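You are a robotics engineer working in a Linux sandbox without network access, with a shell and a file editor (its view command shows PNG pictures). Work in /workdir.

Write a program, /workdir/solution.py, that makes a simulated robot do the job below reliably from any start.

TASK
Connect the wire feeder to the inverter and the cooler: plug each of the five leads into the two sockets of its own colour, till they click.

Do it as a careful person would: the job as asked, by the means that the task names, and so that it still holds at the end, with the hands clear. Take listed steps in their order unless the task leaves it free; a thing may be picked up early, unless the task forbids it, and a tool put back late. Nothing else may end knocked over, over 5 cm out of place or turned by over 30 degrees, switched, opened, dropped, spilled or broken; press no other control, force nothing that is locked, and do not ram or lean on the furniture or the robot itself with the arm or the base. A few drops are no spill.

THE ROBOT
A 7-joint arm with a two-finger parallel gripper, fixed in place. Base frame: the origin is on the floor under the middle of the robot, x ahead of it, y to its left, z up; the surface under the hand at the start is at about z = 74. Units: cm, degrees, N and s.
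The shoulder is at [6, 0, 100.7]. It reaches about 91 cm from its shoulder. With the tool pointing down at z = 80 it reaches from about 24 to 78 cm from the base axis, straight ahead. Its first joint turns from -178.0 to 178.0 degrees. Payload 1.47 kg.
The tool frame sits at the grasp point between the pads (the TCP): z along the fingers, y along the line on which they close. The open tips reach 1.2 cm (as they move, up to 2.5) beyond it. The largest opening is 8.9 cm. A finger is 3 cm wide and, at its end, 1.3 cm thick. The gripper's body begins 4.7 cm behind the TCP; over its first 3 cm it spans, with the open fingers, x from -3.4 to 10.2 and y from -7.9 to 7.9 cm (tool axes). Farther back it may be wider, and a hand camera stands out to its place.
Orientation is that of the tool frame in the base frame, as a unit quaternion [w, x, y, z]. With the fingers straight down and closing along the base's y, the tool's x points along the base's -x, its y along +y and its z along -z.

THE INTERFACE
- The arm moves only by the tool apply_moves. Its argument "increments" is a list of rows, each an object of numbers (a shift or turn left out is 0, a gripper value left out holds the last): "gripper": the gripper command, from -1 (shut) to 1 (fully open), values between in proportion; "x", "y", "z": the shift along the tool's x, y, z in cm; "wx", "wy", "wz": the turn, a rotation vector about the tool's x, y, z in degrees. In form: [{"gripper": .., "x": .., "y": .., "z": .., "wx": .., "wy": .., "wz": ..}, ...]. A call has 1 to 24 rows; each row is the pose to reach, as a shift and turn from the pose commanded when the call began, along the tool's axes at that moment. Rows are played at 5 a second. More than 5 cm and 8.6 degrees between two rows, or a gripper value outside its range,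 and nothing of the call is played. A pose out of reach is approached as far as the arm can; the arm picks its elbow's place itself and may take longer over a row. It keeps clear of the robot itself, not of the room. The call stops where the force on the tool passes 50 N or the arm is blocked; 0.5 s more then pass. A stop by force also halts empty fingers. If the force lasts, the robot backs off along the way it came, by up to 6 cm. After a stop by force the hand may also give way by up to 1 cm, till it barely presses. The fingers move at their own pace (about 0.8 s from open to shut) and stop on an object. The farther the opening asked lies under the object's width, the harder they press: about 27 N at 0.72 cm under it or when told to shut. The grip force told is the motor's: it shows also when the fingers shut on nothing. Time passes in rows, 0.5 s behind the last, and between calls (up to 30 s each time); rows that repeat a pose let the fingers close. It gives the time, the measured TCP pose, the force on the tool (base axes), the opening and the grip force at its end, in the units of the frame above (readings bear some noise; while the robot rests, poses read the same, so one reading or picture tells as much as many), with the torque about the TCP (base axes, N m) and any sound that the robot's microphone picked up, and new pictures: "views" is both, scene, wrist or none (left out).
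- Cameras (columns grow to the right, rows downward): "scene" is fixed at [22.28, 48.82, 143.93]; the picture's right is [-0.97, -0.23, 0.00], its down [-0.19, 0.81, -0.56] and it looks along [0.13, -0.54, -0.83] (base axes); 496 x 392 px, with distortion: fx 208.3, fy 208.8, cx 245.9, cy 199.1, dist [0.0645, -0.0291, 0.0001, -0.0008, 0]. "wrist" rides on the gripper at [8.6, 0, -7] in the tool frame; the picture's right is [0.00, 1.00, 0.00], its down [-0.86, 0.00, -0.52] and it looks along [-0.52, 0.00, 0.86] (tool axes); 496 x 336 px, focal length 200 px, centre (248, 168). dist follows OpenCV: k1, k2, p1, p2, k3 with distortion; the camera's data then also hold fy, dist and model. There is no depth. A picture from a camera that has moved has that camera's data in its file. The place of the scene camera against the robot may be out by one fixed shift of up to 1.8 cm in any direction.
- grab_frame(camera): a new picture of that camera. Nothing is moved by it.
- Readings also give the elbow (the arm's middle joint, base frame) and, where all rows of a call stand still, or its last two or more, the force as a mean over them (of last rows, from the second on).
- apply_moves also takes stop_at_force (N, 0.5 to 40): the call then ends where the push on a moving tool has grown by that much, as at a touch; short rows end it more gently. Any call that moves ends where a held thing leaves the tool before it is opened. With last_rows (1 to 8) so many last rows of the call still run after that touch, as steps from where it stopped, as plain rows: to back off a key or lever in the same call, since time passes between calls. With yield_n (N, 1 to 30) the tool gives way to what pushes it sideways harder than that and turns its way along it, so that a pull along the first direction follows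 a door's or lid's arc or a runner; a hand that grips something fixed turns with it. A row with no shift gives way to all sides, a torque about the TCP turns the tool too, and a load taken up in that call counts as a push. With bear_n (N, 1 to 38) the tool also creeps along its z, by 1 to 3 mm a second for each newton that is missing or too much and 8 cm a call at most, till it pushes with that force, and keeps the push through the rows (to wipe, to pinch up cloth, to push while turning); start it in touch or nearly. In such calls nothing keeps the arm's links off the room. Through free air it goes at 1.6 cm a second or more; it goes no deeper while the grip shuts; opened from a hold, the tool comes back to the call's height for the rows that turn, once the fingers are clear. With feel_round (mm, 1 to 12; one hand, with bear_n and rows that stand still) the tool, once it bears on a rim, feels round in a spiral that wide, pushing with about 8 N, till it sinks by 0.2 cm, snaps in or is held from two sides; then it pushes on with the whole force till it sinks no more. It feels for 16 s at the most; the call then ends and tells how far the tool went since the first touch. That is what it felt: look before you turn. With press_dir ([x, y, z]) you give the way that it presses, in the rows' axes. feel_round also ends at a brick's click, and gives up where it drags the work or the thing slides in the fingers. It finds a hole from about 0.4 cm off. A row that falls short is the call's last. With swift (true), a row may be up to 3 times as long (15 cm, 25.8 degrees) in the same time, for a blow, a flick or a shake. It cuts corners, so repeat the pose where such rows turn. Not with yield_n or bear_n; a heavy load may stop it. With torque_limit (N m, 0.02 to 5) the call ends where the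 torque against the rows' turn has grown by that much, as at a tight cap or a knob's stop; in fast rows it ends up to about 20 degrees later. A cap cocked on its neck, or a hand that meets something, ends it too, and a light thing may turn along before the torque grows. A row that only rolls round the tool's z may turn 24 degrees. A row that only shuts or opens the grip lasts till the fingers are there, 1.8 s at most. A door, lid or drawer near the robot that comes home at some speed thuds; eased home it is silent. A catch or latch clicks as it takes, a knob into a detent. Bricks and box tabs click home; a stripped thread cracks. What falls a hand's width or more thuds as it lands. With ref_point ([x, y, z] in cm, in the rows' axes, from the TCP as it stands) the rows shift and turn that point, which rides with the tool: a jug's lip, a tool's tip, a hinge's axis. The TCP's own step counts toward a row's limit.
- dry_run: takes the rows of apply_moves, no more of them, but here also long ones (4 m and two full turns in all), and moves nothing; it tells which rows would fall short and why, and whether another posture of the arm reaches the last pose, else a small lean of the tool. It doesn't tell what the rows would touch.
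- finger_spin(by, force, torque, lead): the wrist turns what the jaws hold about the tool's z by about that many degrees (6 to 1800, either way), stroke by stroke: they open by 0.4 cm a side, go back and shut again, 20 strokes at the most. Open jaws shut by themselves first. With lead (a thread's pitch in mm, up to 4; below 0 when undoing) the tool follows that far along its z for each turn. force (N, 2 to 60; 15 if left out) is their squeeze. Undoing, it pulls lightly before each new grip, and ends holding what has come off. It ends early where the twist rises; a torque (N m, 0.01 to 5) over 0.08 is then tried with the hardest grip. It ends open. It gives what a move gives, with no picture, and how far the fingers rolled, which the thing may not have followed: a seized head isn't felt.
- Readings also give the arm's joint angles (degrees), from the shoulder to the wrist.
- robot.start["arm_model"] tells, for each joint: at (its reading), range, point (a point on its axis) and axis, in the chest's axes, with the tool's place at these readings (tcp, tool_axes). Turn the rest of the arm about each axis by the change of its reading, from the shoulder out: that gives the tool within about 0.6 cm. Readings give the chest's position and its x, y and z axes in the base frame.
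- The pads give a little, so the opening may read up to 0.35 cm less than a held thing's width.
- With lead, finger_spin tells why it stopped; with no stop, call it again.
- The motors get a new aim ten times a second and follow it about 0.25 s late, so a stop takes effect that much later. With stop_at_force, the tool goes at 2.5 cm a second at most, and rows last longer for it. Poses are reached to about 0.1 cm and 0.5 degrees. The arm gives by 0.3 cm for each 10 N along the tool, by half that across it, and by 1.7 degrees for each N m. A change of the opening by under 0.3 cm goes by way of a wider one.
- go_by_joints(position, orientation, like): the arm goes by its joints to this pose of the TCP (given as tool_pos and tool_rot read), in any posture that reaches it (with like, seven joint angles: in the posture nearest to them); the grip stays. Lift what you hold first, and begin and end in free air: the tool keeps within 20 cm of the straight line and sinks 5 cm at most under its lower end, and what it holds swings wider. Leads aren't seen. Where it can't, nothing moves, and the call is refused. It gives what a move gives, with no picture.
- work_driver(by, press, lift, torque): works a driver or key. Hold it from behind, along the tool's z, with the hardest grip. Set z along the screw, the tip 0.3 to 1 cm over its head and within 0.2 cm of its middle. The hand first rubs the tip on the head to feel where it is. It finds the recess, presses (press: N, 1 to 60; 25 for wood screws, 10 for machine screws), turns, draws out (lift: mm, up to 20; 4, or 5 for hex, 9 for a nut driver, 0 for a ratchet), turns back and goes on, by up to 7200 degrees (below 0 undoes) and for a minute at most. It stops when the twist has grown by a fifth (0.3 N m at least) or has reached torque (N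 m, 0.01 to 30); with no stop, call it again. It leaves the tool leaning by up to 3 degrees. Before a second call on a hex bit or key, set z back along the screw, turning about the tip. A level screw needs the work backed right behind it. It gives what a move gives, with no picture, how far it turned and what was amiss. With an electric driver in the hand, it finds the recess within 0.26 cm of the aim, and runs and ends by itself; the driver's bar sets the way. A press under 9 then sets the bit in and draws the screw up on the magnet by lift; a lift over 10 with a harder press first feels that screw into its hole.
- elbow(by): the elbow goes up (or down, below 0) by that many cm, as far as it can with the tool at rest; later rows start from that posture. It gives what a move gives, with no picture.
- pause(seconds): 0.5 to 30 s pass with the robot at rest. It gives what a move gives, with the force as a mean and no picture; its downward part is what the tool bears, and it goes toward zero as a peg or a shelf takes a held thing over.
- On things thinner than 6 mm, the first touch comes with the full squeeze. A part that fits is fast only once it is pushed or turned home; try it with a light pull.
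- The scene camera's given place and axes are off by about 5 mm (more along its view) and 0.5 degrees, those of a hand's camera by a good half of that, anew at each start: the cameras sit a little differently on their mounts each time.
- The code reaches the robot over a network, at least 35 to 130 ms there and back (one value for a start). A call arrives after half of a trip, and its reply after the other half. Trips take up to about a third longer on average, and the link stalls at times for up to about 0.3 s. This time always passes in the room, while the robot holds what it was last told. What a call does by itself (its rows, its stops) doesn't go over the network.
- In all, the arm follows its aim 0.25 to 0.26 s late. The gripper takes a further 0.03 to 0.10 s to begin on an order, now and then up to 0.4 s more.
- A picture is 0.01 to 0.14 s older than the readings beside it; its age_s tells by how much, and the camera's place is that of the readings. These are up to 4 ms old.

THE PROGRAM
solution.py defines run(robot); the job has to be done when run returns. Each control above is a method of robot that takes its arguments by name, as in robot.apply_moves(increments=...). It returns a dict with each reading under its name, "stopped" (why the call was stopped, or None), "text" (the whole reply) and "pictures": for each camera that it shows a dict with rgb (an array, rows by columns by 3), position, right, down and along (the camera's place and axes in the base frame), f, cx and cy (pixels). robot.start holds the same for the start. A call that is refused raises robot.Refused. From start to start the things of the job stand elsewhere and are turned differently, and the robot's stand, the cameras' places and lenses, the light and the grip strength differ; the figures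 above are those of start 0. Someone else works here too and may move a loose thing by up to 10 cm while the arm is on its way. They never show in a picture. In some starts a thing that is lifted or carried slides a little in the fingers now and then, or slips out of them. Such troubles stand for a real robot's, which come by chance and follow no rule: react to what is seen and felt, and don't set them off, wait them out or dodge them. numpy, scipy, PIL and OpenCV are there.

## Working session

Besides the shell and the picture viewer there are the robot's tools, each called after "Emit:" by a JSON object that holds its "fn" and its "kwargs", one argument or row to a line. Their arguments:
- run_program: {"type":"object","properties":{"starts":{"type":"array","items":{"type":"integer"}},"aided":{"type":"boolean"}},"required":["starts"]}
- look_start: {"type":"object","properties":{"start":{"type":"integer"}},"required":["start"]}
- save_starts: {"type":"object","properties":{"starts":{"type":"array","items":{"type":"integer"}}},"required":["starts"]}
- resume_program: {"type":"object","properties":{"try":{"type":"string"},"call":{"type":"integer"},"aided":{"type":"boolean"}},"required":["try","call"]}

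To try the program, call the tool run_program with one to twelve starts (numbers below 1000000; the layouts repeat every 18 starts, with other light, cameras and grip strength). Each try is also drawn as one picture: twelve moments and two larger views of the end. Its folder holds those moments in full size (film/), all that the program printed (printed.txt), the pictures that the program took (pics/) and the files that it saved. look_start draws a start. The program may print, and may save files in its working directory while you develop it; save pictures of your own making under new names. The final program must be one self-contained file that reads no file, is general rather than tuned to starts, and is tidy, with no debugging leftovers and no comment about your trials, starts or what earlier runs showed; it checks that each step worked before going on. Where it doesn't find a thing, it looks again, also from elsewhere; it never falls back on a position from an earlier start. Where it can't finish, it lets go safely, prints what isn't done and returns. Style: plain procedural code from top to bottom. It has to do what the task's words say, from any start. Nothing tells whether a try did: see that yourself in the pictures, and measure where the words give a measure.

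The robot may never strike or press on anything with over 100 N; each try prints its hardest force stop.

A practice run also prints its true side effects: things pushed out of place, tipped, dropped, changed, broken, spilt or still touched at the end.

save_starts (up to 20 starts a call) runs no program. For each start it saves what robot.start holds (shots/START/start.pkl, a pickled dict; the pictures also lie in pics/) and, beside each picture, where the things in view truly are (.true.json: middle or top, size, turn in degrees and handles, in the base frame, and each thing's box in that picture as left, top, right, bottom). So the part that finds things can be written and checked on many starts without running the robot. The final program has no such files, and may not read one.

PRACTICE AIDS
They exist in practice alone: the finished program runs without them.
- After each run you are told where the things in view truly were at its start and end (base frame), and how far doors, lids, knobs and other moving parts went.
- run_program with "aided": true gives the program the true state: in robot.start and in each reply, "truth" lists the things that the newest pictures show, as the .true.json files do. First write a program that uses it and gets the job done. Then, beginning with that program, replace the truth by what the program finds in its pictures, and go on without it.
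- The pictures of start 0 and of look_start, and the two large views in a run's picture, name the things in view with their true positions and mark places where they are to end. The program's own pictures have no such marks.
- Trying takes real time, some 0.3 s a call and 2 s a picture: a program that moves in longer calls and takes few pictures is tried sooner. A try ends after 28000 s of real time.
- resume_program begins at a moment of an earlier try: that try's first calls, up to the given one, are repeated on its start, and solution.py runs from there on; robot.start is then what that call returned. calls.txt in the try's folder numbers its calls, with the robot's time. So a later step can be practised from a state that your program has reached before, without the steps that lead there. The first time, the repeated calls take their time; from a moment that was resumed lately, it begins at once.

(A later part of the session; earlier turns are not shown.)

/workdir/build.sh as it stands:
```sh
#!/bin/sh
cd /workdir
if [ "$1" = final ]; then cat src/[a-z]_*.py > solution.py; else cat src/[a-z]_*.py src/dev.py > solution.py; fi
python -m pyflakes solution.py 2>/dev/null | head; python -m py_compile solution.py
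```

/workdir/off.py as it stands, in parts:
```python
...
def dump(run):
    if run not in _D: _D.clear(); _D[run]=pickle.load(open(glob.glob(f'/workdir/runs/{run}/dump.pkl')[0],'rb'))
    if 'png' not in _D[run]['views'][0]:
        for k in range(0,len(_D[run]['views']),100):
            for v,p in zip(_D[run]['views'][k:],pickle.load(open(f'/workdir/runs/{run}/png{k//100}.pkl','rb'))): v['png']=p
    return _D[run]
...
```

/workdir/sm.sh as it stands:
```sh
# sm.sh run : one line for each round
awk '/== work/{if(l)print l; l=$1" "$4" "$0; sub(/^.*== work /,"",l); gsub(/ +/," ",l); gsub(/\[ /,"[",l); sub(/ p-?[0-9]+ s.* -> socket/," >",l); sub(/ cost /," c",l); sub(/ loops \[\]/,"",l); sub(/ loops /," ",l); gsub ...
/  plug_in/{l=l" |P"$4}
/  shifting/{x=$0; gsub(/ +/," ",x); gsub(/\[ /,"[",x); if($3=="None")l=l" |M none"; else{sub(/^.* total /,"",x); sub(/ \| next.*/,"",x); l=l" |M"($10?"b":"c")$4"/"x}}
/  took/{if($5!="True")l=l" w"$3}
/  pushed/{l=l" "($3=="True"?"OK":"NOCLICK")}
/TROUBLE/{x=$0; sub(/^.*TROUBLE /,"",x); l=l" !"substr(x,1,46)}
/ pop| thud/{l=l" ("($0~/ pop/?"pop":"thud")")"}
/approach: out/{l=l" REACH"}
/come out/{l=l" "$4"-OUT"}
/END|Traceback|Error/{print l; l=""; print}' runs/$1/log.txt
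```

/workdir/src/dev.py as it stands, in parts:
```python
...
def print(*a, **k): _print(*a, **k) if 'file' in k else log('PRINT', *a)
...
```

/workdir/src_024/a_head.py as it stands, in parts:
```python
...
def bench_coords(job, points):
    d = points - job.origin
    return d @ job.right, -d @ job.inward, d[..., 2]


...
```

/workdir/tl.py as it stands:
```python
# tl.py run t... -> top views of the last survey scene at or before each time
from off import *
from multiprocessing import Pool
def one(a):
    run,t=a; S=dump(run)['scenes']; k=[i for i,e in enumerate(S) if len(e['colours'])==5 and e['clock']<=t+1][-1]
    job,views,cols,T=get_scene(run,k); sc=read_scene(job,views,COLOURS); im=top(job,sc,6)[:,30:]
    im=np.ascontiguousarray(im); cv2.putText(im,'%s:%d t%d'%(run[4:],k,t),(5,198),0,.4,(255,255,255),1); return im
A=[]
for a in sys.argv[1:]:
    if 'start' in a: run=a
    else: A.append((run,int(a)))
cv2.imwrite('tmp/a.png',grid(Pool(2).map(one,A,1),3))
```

```bash
cd /workdir; for s in 13 3 1 8 7 9; do echo == $s; sh sm.sh 026_start$s | cut -c1-170; grep -h "knocked\|PRINT" runs/026_start$s/log.txt | cut -c1-150; done
```

```text
== 13
65 yellow [-32. 9.1 1. ] y-16 > 4 c1.3 [black]  |Mb0.5/2.3 to [-32. 15.1 0.9] y0
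185 black [-13.9 15.6 1.1] y-37 > 0 c0.0  |P0.2 OK
285 black [-12.6 17.3 1.1] y-79 > 3 c0.7  |P0.7 OK
389 red [3.5 6.5 0.8] y-10 > 9 c0.0 [blue, green, yellow]  |Mb0.0/0.9 to [3.5 14. 0.8] y0
458 red [-2.1 12.5 0.8] y-6 > 7 c12.0 [blue, green, yellow]  |Mb0.0/0.6 to [-2.1 18.5 0.8] y0
524 green [10.8 15.5 0.8] y-24 > 2 c0.6  |P0.1 OK
620 green UNPLUG 2 (pop)
730 green HOIST |Mc5.4/12.0 to [-8. 8.9 0.7] y-9 w0.61
867 blue [23.5 7.6 0.8] y-18 > 6 c0.0  |P0.0 !it slipped out of the fingers
936 blue [23.3 7.5 0.8] y-17 > 6 c0.0  |P0.0 OK
1026 blue UNPLUG 6 (pop)
1115 blue HOIST |Mc5.5/9.9 to [11.8 8.4 1.1] y-22 w0.63
1262 blue [22.7 16.5 0.8] y-50 > 8 c0.0  |P0.0 OK
1343 blue [9.2 6.6 0.9] y29 > 6 c0.0  |P0.0 !it slipped out of the fingers
1401 blue [9.3 5.5 0.9] y26 > 6 c0.0  |P0.0 OK
1474 red [-3.7 18.2 0.8] y3 > 7 c35.8 [green, yellow]  |Mc3.5/4.5 to [3.8 18.2 0.8] y3 w0.66
1544 green [-8.6 9.1 0.8] y-1 > 5 c7.9  |P0.0 OK
1618 green [-21.4 15.4 1.1] y70 > 2 c12.0  |Mc4.3/9.0 to [-13.9 19.9 1.2] y82 w0.57
1691 green [-16. 17.6 0.9] y76 > 2 c12.0 TRAP |Mb0.8/5.5 to [-16. 23.6 0.8] y97
1763 green [-15.8 23.4 0.9] y96 > 2 c0.9  |P0.9 OK
1846 yellow [-32. 14.9 0.9] y-2 > 4 c6.1  |P1.2 OK
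1942 yellow [-24.7 14.9 1. ] y69 > 1 c12.0  |Mc5.2/11.0 to [-24.6 23.9 0.9] y96 w0.53
2008 yellow [-24.1 18.5 1. ] y81 > 1 c12.0 TRAP |Mc4.5/10.0 to [-18.2 23. 1. ] y99 w0.51
2082 yellow [-18.3 22.4 0.9] y94 > 1 c2.0  |P1.7 OK
2163 red [5.4 17.6 0.8] y20 > 9 c19.2  |Mc3.3/4.5 to [8.4 22. 0.8] y20 w0.97
2227 red [8.6 21.7 0.8] y15 > 9 c6.7  |P0.0 OK
2301 red [9.5 17. 0.8] y78 > 7 c12.0 TRAP |Mc4.5/9.7 to [8. 23. 0.9] y96 w0.73
2364 red [9.5 17.5 0.9] y79 > 7 c12.0 TRAP |Mc4.5/11.5 to [15.5 23.5 0.9] y105 w0.63
2425 red [10.7 17.4 0.9] y79 > 7 c12.0  |Mc4.4/14.3 to [9.2 24.9 0.8] y103 w0.62
2509 red [10.1 18.7 0.9] y83 > 7 c12.0 TRAP |Mc4.5/15.1 to [16.1 23.2 0.9] y104 w0.64
2596 red [10.6 17.2 1. ] y78 > 7 c12.0  |Mc4.6/17.3 to [6.1 21.7 0.9] y92 w0.69
2679 red [9.9 14.4 0.8] y68 > 7 c1.3  |P1.3 OK
2736 REPRESS [0, 1, 2, 3, 4, 5, 6, 7, 8, 9]
3114.2 END plugged [0, 1, 2, 3, 4, 5, 6, 7, 8, 9]
 921.0 PRINT Going on after a setback: it slipped out of the fingers.
1386.3 PRINT Going on after a setback: it slipped out of the fingers.
2736.8 knocked []
3114.2 PRINT All ten plugs clicked in.
== 3
55 yellow [-22.5 14.8 0.9] y3 > 4 c0.0 [black]  |Mb0.0/2.0 to [-24. 22.3 0.9] y7
150 black [-15.9 11.7 1.1] y-15 > 0 c0.0  |P0.5 OK
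259 black [-13.8 12.3 1.1] y-59 > 3 c0.7  |P1.0 OK
394 blue [27.5 14.7 1. ] y-51 > 6 c12.0 [green, red, yellow]  |Mc3.8/6.4 to [32. 20.6 1. ] y-51 w0.61
472 red [-1.8 13.9 0.8] y-7 > 7 c12.0 [green, yellow]  |Mb0.0/0.3 to [-1.8 18.4 0.8] y0
535 green [12. 20.6 0.8] y29 > 2 c0.9  |P1.1 OK
624 red [0.8 16.5 0.8] y-4 > 9 c0.4  |P0.2 OK
711 green UNPLUG 2 (pop)
805 green HOIST |Mc5.4/12.5 to [-4.4 8.9 -0.4] y11 w0.59
939 green [15.1 15.1 1. ] y-40 > 5 c10.0  |P2.0 w1.7 !the grip is poor
1021 blue [24.1 8.3 4.4] y-69 > 6 c2.3 [green, red, yellow]  |Mb1.1/4.0 to [31.6 8.2 0.8] y-19
1150 red [11.7 5.1 0.9] y34 > 7 c0.0  |P0.0 OK
1248 blue [31. 8.5 1. ] y17 > 6 c6.3  |P0.0 OK
1362 blue UNPLUG 6 (pop)
1453 blue HOIST |Mc5.0/11.4 to [-3.1 8.5 1.2] y-9 w0.66
1594 blue [11.3 17.5 0.8] y-41 > 8 c0.0  |P0.0 OK
1693 blue [1.6 13. 0.9] y47 > 6 c0.0  |P0.0 OK
1797 green [12.2 35.7 0.8] y-64 > 2 c10.4  |P1.5 !no grip: the fingers stopped 0.0 cm short and 
1903 yellow [-26.7 18.9 0.9] y12 > 4 c19.0  |Mc3.3/4.9 to [-20.8 24.9 0.9] y12 w0.51
2015 yellow [-20.2 24.3 0.9] y6 > 4 c7.1  |P0.6 OK
2120 yellow [-24.6 20.8 0.9] y91 > 1 c4.9  |P3.4 OK
2217 green [12.6 35.7 0.8] y-66 > 2 c13.0  |P4.3 !no grip: the fingers stopped -0.2 cm short and
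2315 green [12.1 35.8 0.9] y-68 > 2 c17.9  |Mb0.3/3.3 to [14.3 25. 0.8] y-42 !no grip: the fingers stopped 0.0 cm short and 
2413 green HOIST |Mc6.2/13.3 to [-3.6 15.2 1.1] y13 w0.62
2520 green [-7.8 5.3 0.9] y20 > 5 c19.7 TRAP |Mc3.7/5.1 to [-1.8 8.3 0.9] y20 w0.62
2581 green [3. 8.5 0.8] y-18 > 5 c7.7  |P0.0 OK
2648 green [-19.5 15.2 1.4] y56 > 2 c12.0 TRAP |Mc4.5/9.3 to [-18.1 24.1 1.4] y81 w0.57
2710 green [-17.6 21.2 0.8] y85 > 2 c2.1  |P1.4 OK
2780 REPRESS [0, 1, 2, 3, 4, 5, 6, 7, 8, 9]
3141.1 END plugged [0, 1, 2, 3, 4, 5, 6, 7, 8, 9]
1011.8 PRINT Going on after a setback: the grip is poor.
1859.8 PRINT Going on after a setback: no grip: the fingers stopped 0.0 cm short and 0.6 cm apart.
2274.9 PRINT Going on after a setback: no grip: the fingers stopped -0.2 cm short and 0.6 cm apart.
2373.2 PRINT Going on after a setback: no grip: the fingers stopped 0.0 cm short and 0.6 cm apart.
2780.0 knocked [0, 3, 7, 9]
3141.1 PRINT All ten plugs clicked in.
== 1
61 green [2.8 8.1 0.8] y8 > 2 c4.1 [black, blue, red, yellow]  |Mb0.0/0.5 to [-0.2 6.7 0.8] y0
156 green [7.6 6.6 0.9] y-5 > 5 c5.8 [black, blue, red, yellow]  |Mb0.0/1.9 to [4.6 17.2 0.8] y0
254 blue [18. 8.1 0.8] y-15 > 6 c0.0  |P0.0 OK
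343 blue UNPLUG 6 (pop)
442 blue HOIST |Mc5.5/10.2 to [15.2 8.5 1.1] y-23 w0.64
588 blue [25. 15.4 0.8] y-49 > 8 c0.0  |P0.0 OK
677 blue [8. 7.3 0.8] y34 > 6 c0.0  |P0.0 OK
761 black [-14.6 16.7 1.1] y21 > 0 c12.0 [yellow] TRAP |Mc3.4/6.4 to [-14.7 22.7 1.1] y21 w0.75
869 black [-9.3 16.6 1.1] y27 > 3 c2.4 [yellow]  |Mb0.0/0.6 to [-9.3 21.1 1.1] y2
951 yellow [-16.2 6.2 1. ] y13 > 1 c0.0  |P0.0 OK
1039 yellow [-16.6 9. 0.9] y-27 > 4 c1.2  |P1.2 OK
1145 black [-17. 23.5 1.1] y20 > 0 c8.5  |P1.7 OK
1231 black [-11.1 16.3 1.2] y-73 > 3 c12.0  |M none !the hand can't get at it
1264 red HOIST |Mc5.5/16.7 to [32.2 14.7 1.1] y-46 w0.69
1405 black [-16.5 20.9 1.2] y-90 > 3 c1.3  |P0.8 OK
1491 green [0.1 17.4 0.8] y-4 > 2 c1.0  |P0.9 OK
1578 green UNPLUG 2 (pop)
1670 green HOIST |Mc5.1/13.5 to [1.1 11.1 0.7] y-33 w0.6
1808 red [28.5 11.5 0.8] y-52 > 7 c0.2  |P0.0 OK
1891 red [30.1 18.7 0.8] y-82 > 9 c2.5  |P2.5 OK
1977 green [-5.4 8.5 0.8] y-13 > 2 c11.6  |P0.3 OK
2061 green [-1.7 15. 0.8] y-69 > 5 c1.6  |P1.7 OK
2124 REPRESS [0, 1, 2, 3, 4, 5, 6, 7, 8, 9]
2465.7 END plugged [0, 1, 2, 3, 4, 5, 6, 7, 8, 9]
1246.9 PRINT Going on after a setback: the hand can't get at it.
2124.7 knocked [6, 8]
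2138.9 PRINT A plug couldn't be pressed again: it is no longer where it was.
2465.7 PRINT All ten plugs clicked in.
== 8
67 black [-13.9 10.7 1.1] y17 > 0 c3.0 [yellow]  |Mb0.3/2.3 to [-1.9 9.2 1.1] y0
171 black [-7.4 10.1 1.2] y36 > 3 c13.5 [yellow]  |Mb0.0/2.2 to [3.2 7.2 1.1] y0
279 yellow [-25.1 10.1 1. ] y29 > 1 c0.3  |P0.1 REACH |P2.6 OK
387 yellow [-17.9 4.1 1. ] y-13 > 4 c0.4  |P0.4 OK
488 black [8.6 9.2 1.5] y-44 > 0 c13.1  |Mc4.4/7.5 to [-1.9 13.7 1.5] y-43 w0.72
598 green [11.8 8.5 0.9] y-32 > 2 c17.6 [black, blue, red]  |Mb3.1/4.9 to [1.3 8.5 0.8] y-6
687 green [13.2 11.5 0.9] y-29 > 5 c17.6 [black, blue, red]  |Mb0.0/1.6 to [5.8 17.4 0.8] y-4
762 blue [20.7 18. 0.8] y-7 > 6 c0.0  |P0.0 OK
845 blue UNPLUG 6 (pop)
950 blue HOIST |Mc5.7/10.8 to [29.9 19.3 1.1] y-68 w0.63
1089 blue [30.2 19.9 0.8] y-67 > 8 c2.2  |P2.5 OK
1198 blue [12.7 3.7 0.9] y8 > 6 c0.0  |P0.0 OK
1275 black [-1.9 14.2 1.4] y-44 > 0 c13.0  |Mc4.4/7.8 to [-10.9 23.2 1.4] y-44 w0.71
1395 green [1.8 17. 0.8] y-18 > 2 c0.0  |P0.0 OK
1528 green UNPLUG 2 (pop)
1640 green HOIST |Mc6.1/17.8 to [17.1 21. -0.3] y75 w0.63
1804 black [-13.7 20.2 1.3] y-16 > 0 c18.8 TRAP |Mc4.0/5.5 to [-21.2 21.8 1.4] y-18 w0.7
1928 green [15.8 23.7 0.9] y79 > 2 c11.6  |P1.5 OK
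2066 green [-4.2 11.7 0.9] y-56 > 5 c1.5  |P1.5 OK
2192 black [-20. 20.4 1.3] y-9 > 0 c22.1  |Mc3.9/5.3 to [-27.5 23.5 1.5] y-11 w0.72
2314 black [-28.9 24.6 1.2] y25 > 3 c12.0  |Mb14.8/14.9 to [-31.8 24.6 1.1] y0
2425 black [-31.3 25. 1.3] y-2 > 3 c12.0  |Mb4.5/4.9 to [-31.3 20.6 1.1] y0
2529 black HOIST |Mc5.1/15.5 to [4.3 17.3 1.7] y-49 w0.7
2697 red [-23.2 27.8 0.9] y56 > 9 c9.5  !it isn't there at a closer look
2768 black [2.6 15.9 1.1] y-63 > 0 c15.9  |Mc3.8/7.0 to [5.7 23.4 1.1] y-63 w1.03
2909 black [5.7 23.3 1.1] y-63 > 0 c13.1  |P6.9 OK
3066 black [-12.8 18.9 1.4] y-83 > 3 c12.0 TRAP |Mc4.3/8.3 to [-13. 24.9 1.1] y-101 w0.72
3171 black [-13.5 23.3 1.1] y-99 > 3 c0.0  |P0.0 OK
3282 red [-23.2 27.8 0.8] y56 > 9 c9.0  !it isn't there at a closer look
3330 red [-23.2 27.8 0.8] y56 > 9 c10.1  |Mb1.1/2.2 to [-21.7 24.8 0.8] y31
3419 red [-21.7 24.8 0.9] y34 > 9 c6.7  |P0.4 OK
3512 red [10.6 14.3 0.9] y67 > 7 c1.4  |P1.3 OK
3573 REPRESS [0, 1, 2, 3, 4, 5, 6, 7, 8, 9]
3944.4 END plugged [0, 1, 2, 3, 4, 5, 6, 7, 8, 9]
2729.4 PRINT Going on after a setback: it isn't there at a closer look.
3295.7 PRINT Going on after a setback: it isn't there at a closer look.
3573.8 knocked []
3944.4 PRINT All ten plugs clicked in.
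== 7
59 yellow [-26.9 12.8 1. ] y-10 > 4 c4.0 [black]  |Mb0.6/2.9 to [-15. 20.3 0.9] y-0
186 black [-19.1 6.2 1.1] y-31 > 0 c0.0  |P0.0 OK
286 black [-16.4 9.9 1.1] y-49 > 3 c0.8  |P1.3 OK
398 red [-3.4 7.1 0.8] y2 > 7 c12.0 [blue, green, yellow]  |Mb0.0/2.6 to [-7.9 22.2 0.8] y0
484 red [-8.8 21.2 0.8] y33 > 7 c12.0 [blue, green, yellow]  |Mb0.0/0.8 to [-4.2 24.3 0.8] y8
544 yellow [-15. 19.9 0.9] y-22 > 4 c8.4  |P1.2 OK
630 yellow [-25.1 16.4 0.9] y75 > 1 c12.0 TRAP |Mc4.5/10.0 to [-23.6 23.9 0.9] y98 w0.55
696 yellow [-23.7 21.2 0.9] y90 > 1 c2.9  |P2.9 OK
775 green [6.3 17.6 0.9] y-11 > 2 c3.4  |P0.7 OK
868 blue [25.8 6.7 0.8] y8 > 6 c0.0  |P0.0 !it slipped out of the fingers
926 blue [25.6 6.4 0.8] y4 > 6 c0.0  |P0.0 OK
1003 blue UNPLUG 6 (pop)
1079 blue HOIST |Mc5.5/9.9 to [12.2 8.6 1.1] y-24 w0.65
1217 blue [25.4 21.1 0.8] y-64 > 8 c3.7  |P0.4 OK
1298 blue [14.8 2.1 0.9] y1 > 6 c0.0  |P0.0 OK
1368 red [-14.1 16. 1. ] y59 > 9 c19.0 TRAP |Mc4.4/8.3 to [-2.2 20.5 1. ] y59 w0.61
1434 green UNPLUG 2 (pop)
1522 green HOIST |Mc4.4/15.4 to [18.5 20.4 -0.8] y70 w0.6
1659 green [17.8 21.6 0.8] y72 > 2 c22.0  |Mc4.0/8.2 to [19.4 24.6 0.8] y72 w0.61
1734 green [19.7 24.8 0.8] y74 > 2 c11.2  |P0.9 (thud) !it slipped out of the fingers
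1813 red [-2.1 19.9 0.8] y57 > 9 c6.3  |P0.0 OK
1887 red [7.6 21.1 1. ] y91 > 7 c6.1  |Mb3.5/13.0 to [12. 24.1 1. ] y103
1954 green HOIST |Mc4.5/10.8 to [-1.6 12.7 1.1] y40 w0.64 (thud)
2076 red [11.5 11.9 1.1] y52 > 7 c0.0  |P0.0 OK
2148 green [2.4 10.8 0.8] y4 > 2 c27.5  |P6.4 w0.81 !it slipped out of the fingers
2223 green [3.1 9.7 0.8] y-11 > 2 c27.5  |Mc3.3/3.9 to [1.6 12.7 0.8] y-11 w0.6
2279 green [1.4 12.5 0.8] y-8 > 2 c19.7  |P0.3 OK
2366 green [-4.5 11.9 0.8] y-60 > 5 c6.0  |P5.3 OK
2433 REPRESS [0, 1, 2, 3, 4, 5, 6, 7, 8, 9]
2790.1 END plugged [0, 1, 2, 3, 4, 5, 6, 7, 8, 9]
 915.5 PRINT Going on after a setback: it slipped out of the fingers.
1802.4 PRINT Going on after a setback: it slipped out of the fingers.
2200.2 PRINT Going on after a setback: it slipped out of the fingers.
2433.4 knocked [0, 1, 2, 3, 4]
2790.1 PRINT All ten plugs clicked in.
== 9
57 yellow [-19.9 13.5 0.9] y-15 > 1 c12.0 [black] TRAP |Mc4.0/5.8 to [-27.4 19.5 0.9] y-14 w0.51
154 yellow [-13.8 15.9 0.9] y-17 > 4 c12.0 [black] TRAP |Mc3.9/6.4 to [-4.8 17.5 0.9] y-17 w0.48
245 black [-14.2 6.3 1.1] y4 > 0 c0.3  |P0.0 !it slipped out of the fingers
345 yellow [-25.9 18. 1.2] y58 > 4 c12.0 [black] TRAP |Mc4.0/7.3 to [-18.5 22.5 0.9] y57 w0.49
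422 black [-24. 9.3 1.2] y5 > 0 c0.0  |P0.0 OK
521 black [-15.9 9.7 1.1] y-48 > 3 c0.7  |P0.7 OK
620 blue [25.1 11.8 0.8] y10 > 6 c0.0 [green, red, yellow]  |Mb0.0/0.7 to [26.6 17.8 0.8] y0
686 green [18.2 14.5 1.1] y-52 > 2 c12.0 [red, yellow]  |Mc4.0/7.2 to [15.2 22. 1.1] y-51 w0.6
760 red [2.6 4.3 0.8] y11 > 9 c0.0  |P0.0 OK
834 red [9.5 9.6 1. ] y47 > 7 c0.2  |P0.0 OK
913 yellow [-18.8 22.3 1. ] y57 > 4 c11.7  |P1.8 OK
984 yellow [-21. 24.2 1. ] y95 > 1 c1.7  |P3.4 OK
1058 green [19. 20.7 1. ] y-61 > 2 c12.0  |Mc4.8/7.1 to [21.9 23.7 1.1] y-59 w0.67
1120 blue [26.3 17.4 0.8] y5 > 6 c8.0  |P0.4 OK
1196 green [16. 19.8 1. ] y-6 > 5 c34.1 [blue] TRAP |Mc6.4/8.2 to [26.5 22.8 1. ] y-6 w0.6
1267 blue UNPLUG 6 (pop)
1343 blue HOIST |Mc5.4/10.7 to [-0.8 8.2 1.1] y-19 w0.66
1489 blue [9.4 15.4 0.8] y-40 > 8 c0.0  |P0.0 OK
1557 blue [5.6 10. 0.9] y47 > 6 c0.3  |P0.0 OK
1625 green [28.7 23.6 1. ] y-43 > 2 c12.0  |Mc4.2/10.5 to [21.3 23.6 1. ] y-42 w0.61
1686 green [21.3 23.7 1. ] y-39 > 2 c12.0  |Mc4.1/7.1 to [10.7 22.2 1. ] y-38 w0.61
1767 green HOIST |M none !the hand can't get at it
1838 green HOIST |M none !the hand can't get at it
1912 green HOIST |M none !the hand can't get at it
1983 green [10.8 22.3 1. ] y-35 > 2 c12.0  |Mc4.1/6.5 to [3.3 20.8 1. ] y-35 w0.64
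2069 green [0.6 35.9 1.1] y171 > 2 c12.0  |Mc3.3/17.1 to [-5.1 24.1 1. ] y176 w0.61
2152 green [-2.6 10.2 1.1] y-36 > 2 c18.1  |Mc4.4/5.9 to [0.4 13.2 1.1] y-36 w0.62
2245 green [-2.4 12. 1.1] y-20 > 2 c14.9  |Mc5.2/6.1 to [0.6 9. 1.1] y-19 w0.67
2330 green [0.9 9.3 1.1] y-24 > 2 c17.7  |Mc3.8/5.7 to [-3.6 15.3 1.1] y-24 w0.78
2423 green [-3.6 15.4 1.1] y-19 > 2 c12.0  |Mc4.1/5.5 to [-0.6 18.5 1.1] y-19 w0.61
2520 green [-1.3 18.3 1.1] y-16 > 2 c12.0  |Mb4.4/6.0 to [4.7 16.8 0.8] y0
2618 green [4.7 16.9 1.1] y0 > 2 c12.0  |Mb3.3/7.6 to [-7.3 18.4 0.8] y0
2710 green [-9.8 20.2 1.1] y39 > 5 c22.1  |Mc4.0/5.7 to [-11.2 23.2 1.1] y39 w0.6
2794 green [-11.2 23.5 1.6] y42 > 5 c18.7  !it isn't there at a closer look
2848 green [-11.2 23.5 1.6] y43 > 5 c19.2  |P8.5 NOCLICK !it doesn't click
3021 green [-10.6 21.3 1. ] y21 > 2 c4.2  |P4.0 OK
3105 green UNPLUG 2 (pop)
3178 green HOIST |Mc4.7/12.2 to [-14. 22.3 -2.3] y78 w0.61
3283 green [-14.7 25.2 0.9] y82 > 2 c15.0  |P2.3 OK
3357 green [-2.6 12.6 0.9] y-68 > 5 c3.0  |P1.8 OK
3417 REPRESS [0, 1, 2, 3, 4, 5, 6, 7, 8, 9]
3790.4 END plugged [0, 1, 2, 3, 4, 5, 6, 7, 8, 9]
 325.8 PRINT Going on after a setback: it slipped out of the fingers.
1804.2 PRINT Going on after a setback: the hand can't get at it.
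1876.2 PRINT Going on after a setback: the hand can't get at it.
1949.3 PRINT Going on after a setback: the hand can't get at it.
2806.7 PRINT Going on after a setback: it isn't there at a closer look.
2993.5 PRINT Going on after a setback: it doesn't click.
3417.6 knocked [0, 1, 3, 4, 6, 7, 8, 9]
3790.4 PRINT All ten plugs clicked in.
```

```bash
cd /workdir; export OMP_NUM_THREADS=1; grep -n -B6 -A4 -E "passed|over 50|blocked|50 N" runs/026_start7/log.txt | cut -c1-190 | head -60; grep -h "  \. " runs/026_start*/log.txt | cut -c14-60 | sed 's/[0-9]\+/N/g' | sort | uniq -c | sort -rn | head; python3 tl.py 026_start3 939 1021 1797 2315 2413 2520 026_start9 1058 1625 1767 2069 2152 2520 2794 3021 3283
```

```text
58- 630.6 == work yellow [-25.1  16.4   0.9] y75 p-1 s0.81 f0.89 n19 -> socket 1 cost 12.0 loops [] TRAP
59- 644.4 scene 13 call 262 pics [63, 64, 65, 66, 67, 68, 69] plugged [0, 3, 4]
60- 644.4     yellow [-25.1  16.4   0.9] y75 p-0 s0.79 f0.87 n19 
61- 644.4   shifting cost 4.5 wind 1 open 1.8 body 0 roll None at [-15.5  19.3   2.6] back 10.0 total 10.0 to [-23.6  23.9   0.9] y98 | next ['10c', '10c', '11c', '14c', '16c']
62- 666.5   took 0.55 firm False lean 1 short 0.19
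63- 666.5   lay at [-13.6  22.9   2.6]
64: 668.3      . stopped in row 1: the force on the tool passed its limit at 50 N (the    [-15.4  19.4   3.8] F [-0.1, 0.3, 0.2] w 0.52
65- 672.4     let go at [-13.7, 22.99, 3.07] F [-0.3  0.2  0.6]
66- 696.5 scene 14 call 291 pics [71, 72, 73, 74] plugged [0, 3, 4]
67- 696.5 == work yellow [-23.7  21.2   0.9] y90 p-1 s0.98 f0.90 n19 -> socket 1 cost 2.9 loops [] 
68- 710.8 scene 15 call 297 pics [71, 72, 73, 74, 75, 76, 77] plugged [0, 3, 4]
--
262-2279.5 scene 52 call 998 pics [237, 238, 239, 240] plugged [0, 1, 3, 4, 6, 7, 8, 9]
263-2279.5 == work green [ 1.4 12.5  0.8] y-8 p0 s0.82 f0.91 n17 -> socket 2 cost 19.7 loops [] 
264-2288.7 scene 53 call 1004 pics [237, 238, 239, 240, 241, 242, 243] plugged [0, 1, 3, 4, 6, 7, 8, 9]
265-2288.7     green [ 1.4 12.5  0.8] y-9 p0 s0.88 f0.92 n17 
266-2288.7     green [ 4.9 12.2  0.8] y-0 p0 s0.82 f0.92 n17 
267-2288.7   plug_in cost 0.3 wind -1 open 2.8 body 1 roll -0.8207816944104025 at [ 1.2 13.9  3. ] back 0.6
268:2309.0      . stopped in row 5: the force on the tool passed its limit at 50 N (the    [ 1.1 13.9  2.8] F [-0.5, 0.0, 0.0] w 2.72
269-2311.0   took 1.69 firm True lean 21 short -0.13
270-2331.4   pushed True tip err [-0.02, 1.11, -0.14]
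271-2332.4     let go at [-20.13, 3.22, 7.19] F [-0.1 -0.5 -0.1]
272-2366.1 scene 54 call 1036 pics [245, 246, 247, 248] plugged [0, 1, 2, 3, 4, 6, 7, 8, 9]
     52  stopped in row N: the force on the tool change
      5  stopped in row N: the held thing left the tool
      3  stopped in row N: the force on the tool chang
      3  None  REACH [N.N N.N N.N] F [-N.N, N.N, -N.
      2  stopped in row N: the force on the tool passed
      2  stopped in row N: it sank and bears again, or 
      2  None pop  [N.N N.N N.N] F [N.N, -N.N, N.N] w N
      2  None  REACH [N.N N.N N.N] F [N.N, N.N, -N.N
      2  None  REACH [-N.N  N.N  N.N] F [-N.N, N.N, 
      1  stopped in row N: the arm was blocked; the com
```

View /workdir/tmp/a.png

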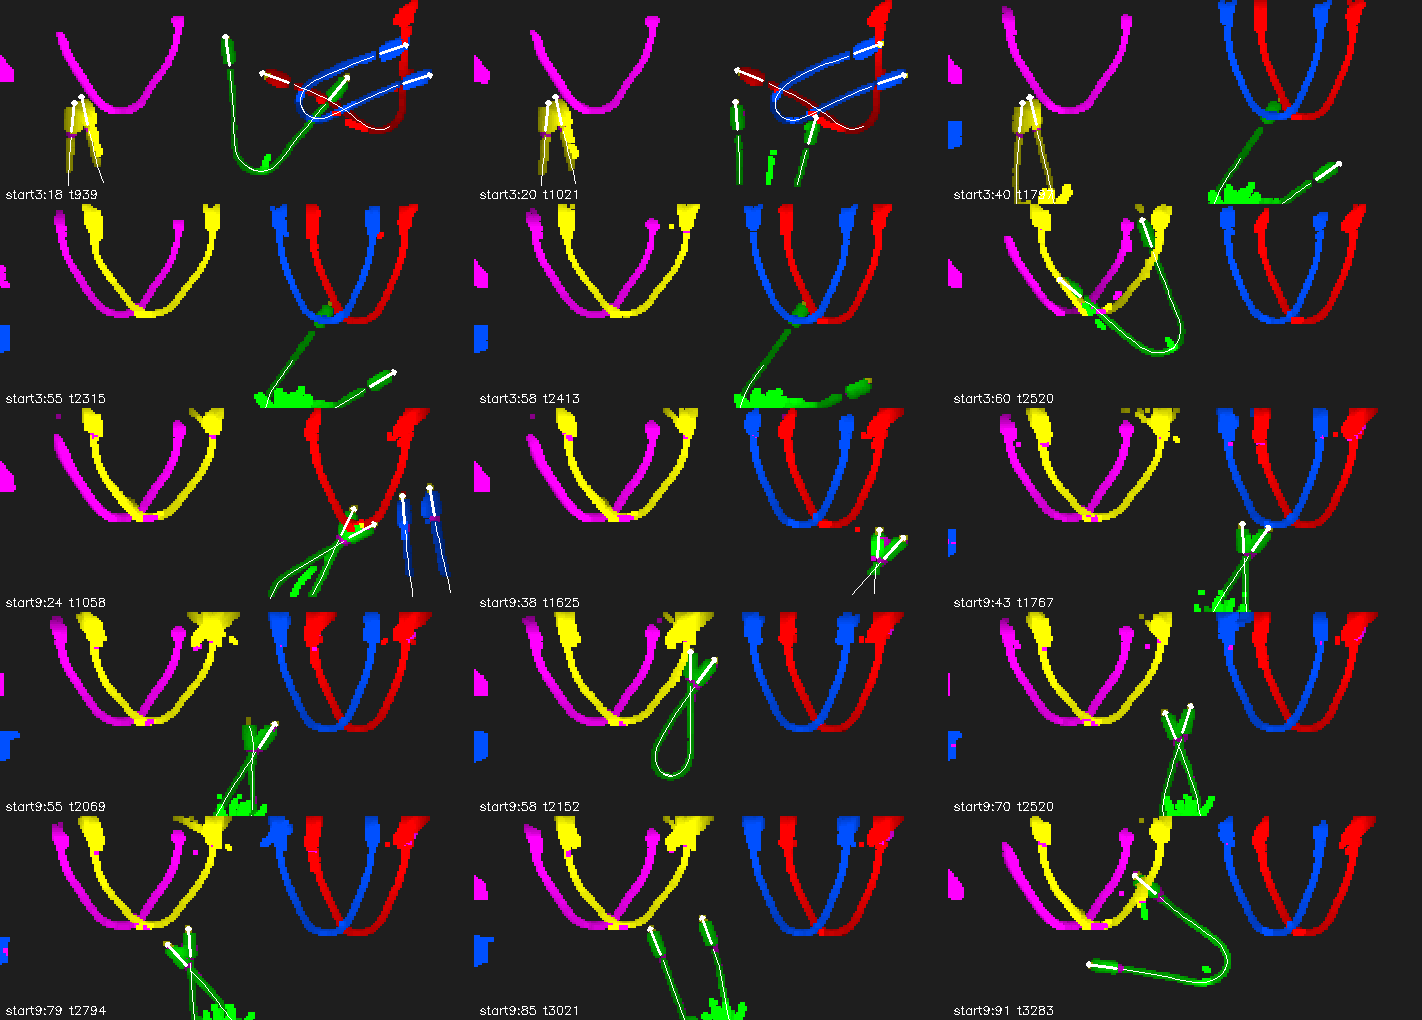

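```bash
cd /workdir; ls runs/026_start7 | head -20; grep -n -i -B2 -A1 "limit" runs/026_start7/calls.txt | cut -c1-500; grep -h -i "blocked" runs/026_start*/log.txt runs/02[24]_start*/log.txt | cut -c1-200; grep -l -i "passed its" runs/*/log.txt; OMP_NUM_THREADS=1 python3 - <<'E'
from off import *
D=dump('026_start7'); job=SimpleNamespace(**D['job'])
print(job.origin)
for t in D['track']:
    if 655<t[0]<673 or 2300<t[0]<2313: print(t[0], np.array(bench_coords(job,np.array(t[1]))), t[2], t[3], t[4])
E
```

```text
calls.txt
dump.pkl
film
film.png
log.txt
pics
png0.pkl
png1.pkl
png2.pkl
printed.txt
solution.py
3651.5      . stopped in row 5: the arm was blocked; the commanded pose is now the m  REACH [-19.5  22.7  26.5] F [0.5, 0.4, -0.9] w 8.87 [170, 37, -122, 130, 48, 67, 145]
runs/011_start3/log.txt
runs/011_start7/log.txt
runs/014_start9/log.txt
runs/016_start16/log.txt
runs/016_start9/log.txt
runs/020_start7/log.txt
runs/022_start312/log.txt
runs/026_start7/log.txt
[58.42 31.49 74.03]
656.9 [-15.8   19.37  12.84] [29.9, -5.2, 16.4, 140.1, 2.1, 44.8, 110.5] [-0.1, -1.0, 0.4] 8.84
657.8 [-15.35  19.13  11.17] [29.5, -2.7, 16.2, 140.7, 1.3, 41.8, 110.6] [0.4, -0.4, 0.5] 8.84
658.5 [-15.37  19.15  11.16] [29.5, -2.7, 16.3, 140.7, 1.3, 41.8, 110.7] [0.5, 0.8, 0.4] 8.84
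660.4 [-15.38  19.13  11.1 ] [29.5, -2.6, 16.3, 140.8, 1.2, 41.6, 110.7] [-0.6, 0.4, 0.5] 1.88
664.3 [-15.49  19.32   2.81] [30.1, 10.1, 15.1, 143.7, -5.7, 26.6, 116.0] [-1.0, 0.0, -0.3] 1.88
665.5 [-15.5   19.29   2.81] [30.1, 10.1, 15.1, 143.6, -5.7, 26.6, 116.0] [-0.6, 0.4, -0.2] 0.53
666.5 [-15.5   19.29   2.82] [30.1, 10.1, 15.1, 143.6, -5.7, 26.6, 116.0] [-1.8, -1.1, -0.3] 0.55
667.6 [-15.42  19.39   3.85] [29.7, 8.1, 15.6, 143.8, -4.4, 28.3, 114.9] [4.6, 2.2, -1.1] 0.61
668.3 [-15.42  19.39   3.82] [29.7, 8.2, 15.6, 143.7, -4.2, 28.3, 114.7] [-0.1, 0.3, 0.2] 0.52
669.4 [-15.26  19.77   3.88] [29.2, 7.5, 15.9, 144.6, -4.0, 28.1, 111.4] [0.4, 0.9, -0.4] 0.52
671.5 [-13.46  22.93   3.89] [26.0, 2.7, 16.6, 150.7, -2.1, 26.8, 87.9] [0.6, -1.0, 0.4] 0.52
672.4 [-13.7   22.99   3.07] [26.3, 4.2, 16.6, 150.9, -3.2, 25.2, 89.0] [-0.3, 0.2, 0.6] 0.52
2301.5 [ 0.72 16.95 13.19] [92.7, -14.4, -72.0, 147.0, -23.9, 19.0, -176.6] [0.1, 0.0, 0.4] 8.88
2302.4 [ 0.72 17.05 10.85] [105.6, -11.9, -86.1, 148.8, -23.6, 12.5, -176.5] [0.0, -0.2, -0.2] 8.88
2303.2 [ 0.72 17.02 10.86] [105.7, -11.8, -86.2, 148.8, -23.7, 12.5, -176.5] [-0.5, 0.4, -0.1] 8.88
2304.8 [ 0.72 17.02 10.86] [105.7, -11.8, -86.2, 148.8, -23.7, 12.5, -176.5] [-0.7, 0.4, -0.6] 2.72
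2309.0 [ 1.1  13.91  2.85] [156.3, -25.7, -140.6, 137.0, -63.9, 7.8, -143.6] [-0.5, 0.0, 0.0] 2.72
2310.0 [ 1.11 13.9   2.87] [156.4, -25.7, -140.6, 137.0, -63.9, 7.8, -143.5] [0.9, 0.2, 0.0] 1.69
2311.0 [ 1.11 13.9   2.87] [156.3, -25.7, -140.6, 137.0, -63.9, 7.8, -143.5] [-0.2, 0.5, 0.5] 1.69
```

```bash
cd /workdir; ./build.sh; rm -rf src_027; cp -r src src_027; tail -5 solution.py | cut -c1-100
```

```text
        log(traceback.format_exc()); raise
    finally:
        log('END plugged', sorted(JOB[0].plugged))
        for k in range(0, len(VIEWS), 100): pickle.dump([v.pop('png') for v in VIEWS[k:k + 100]], op
        pickle.dump(dict(track=TRACK, scenes=DUMP, views=VIEWS, job={k: v for k, v in vars(JOB[0]).i
```

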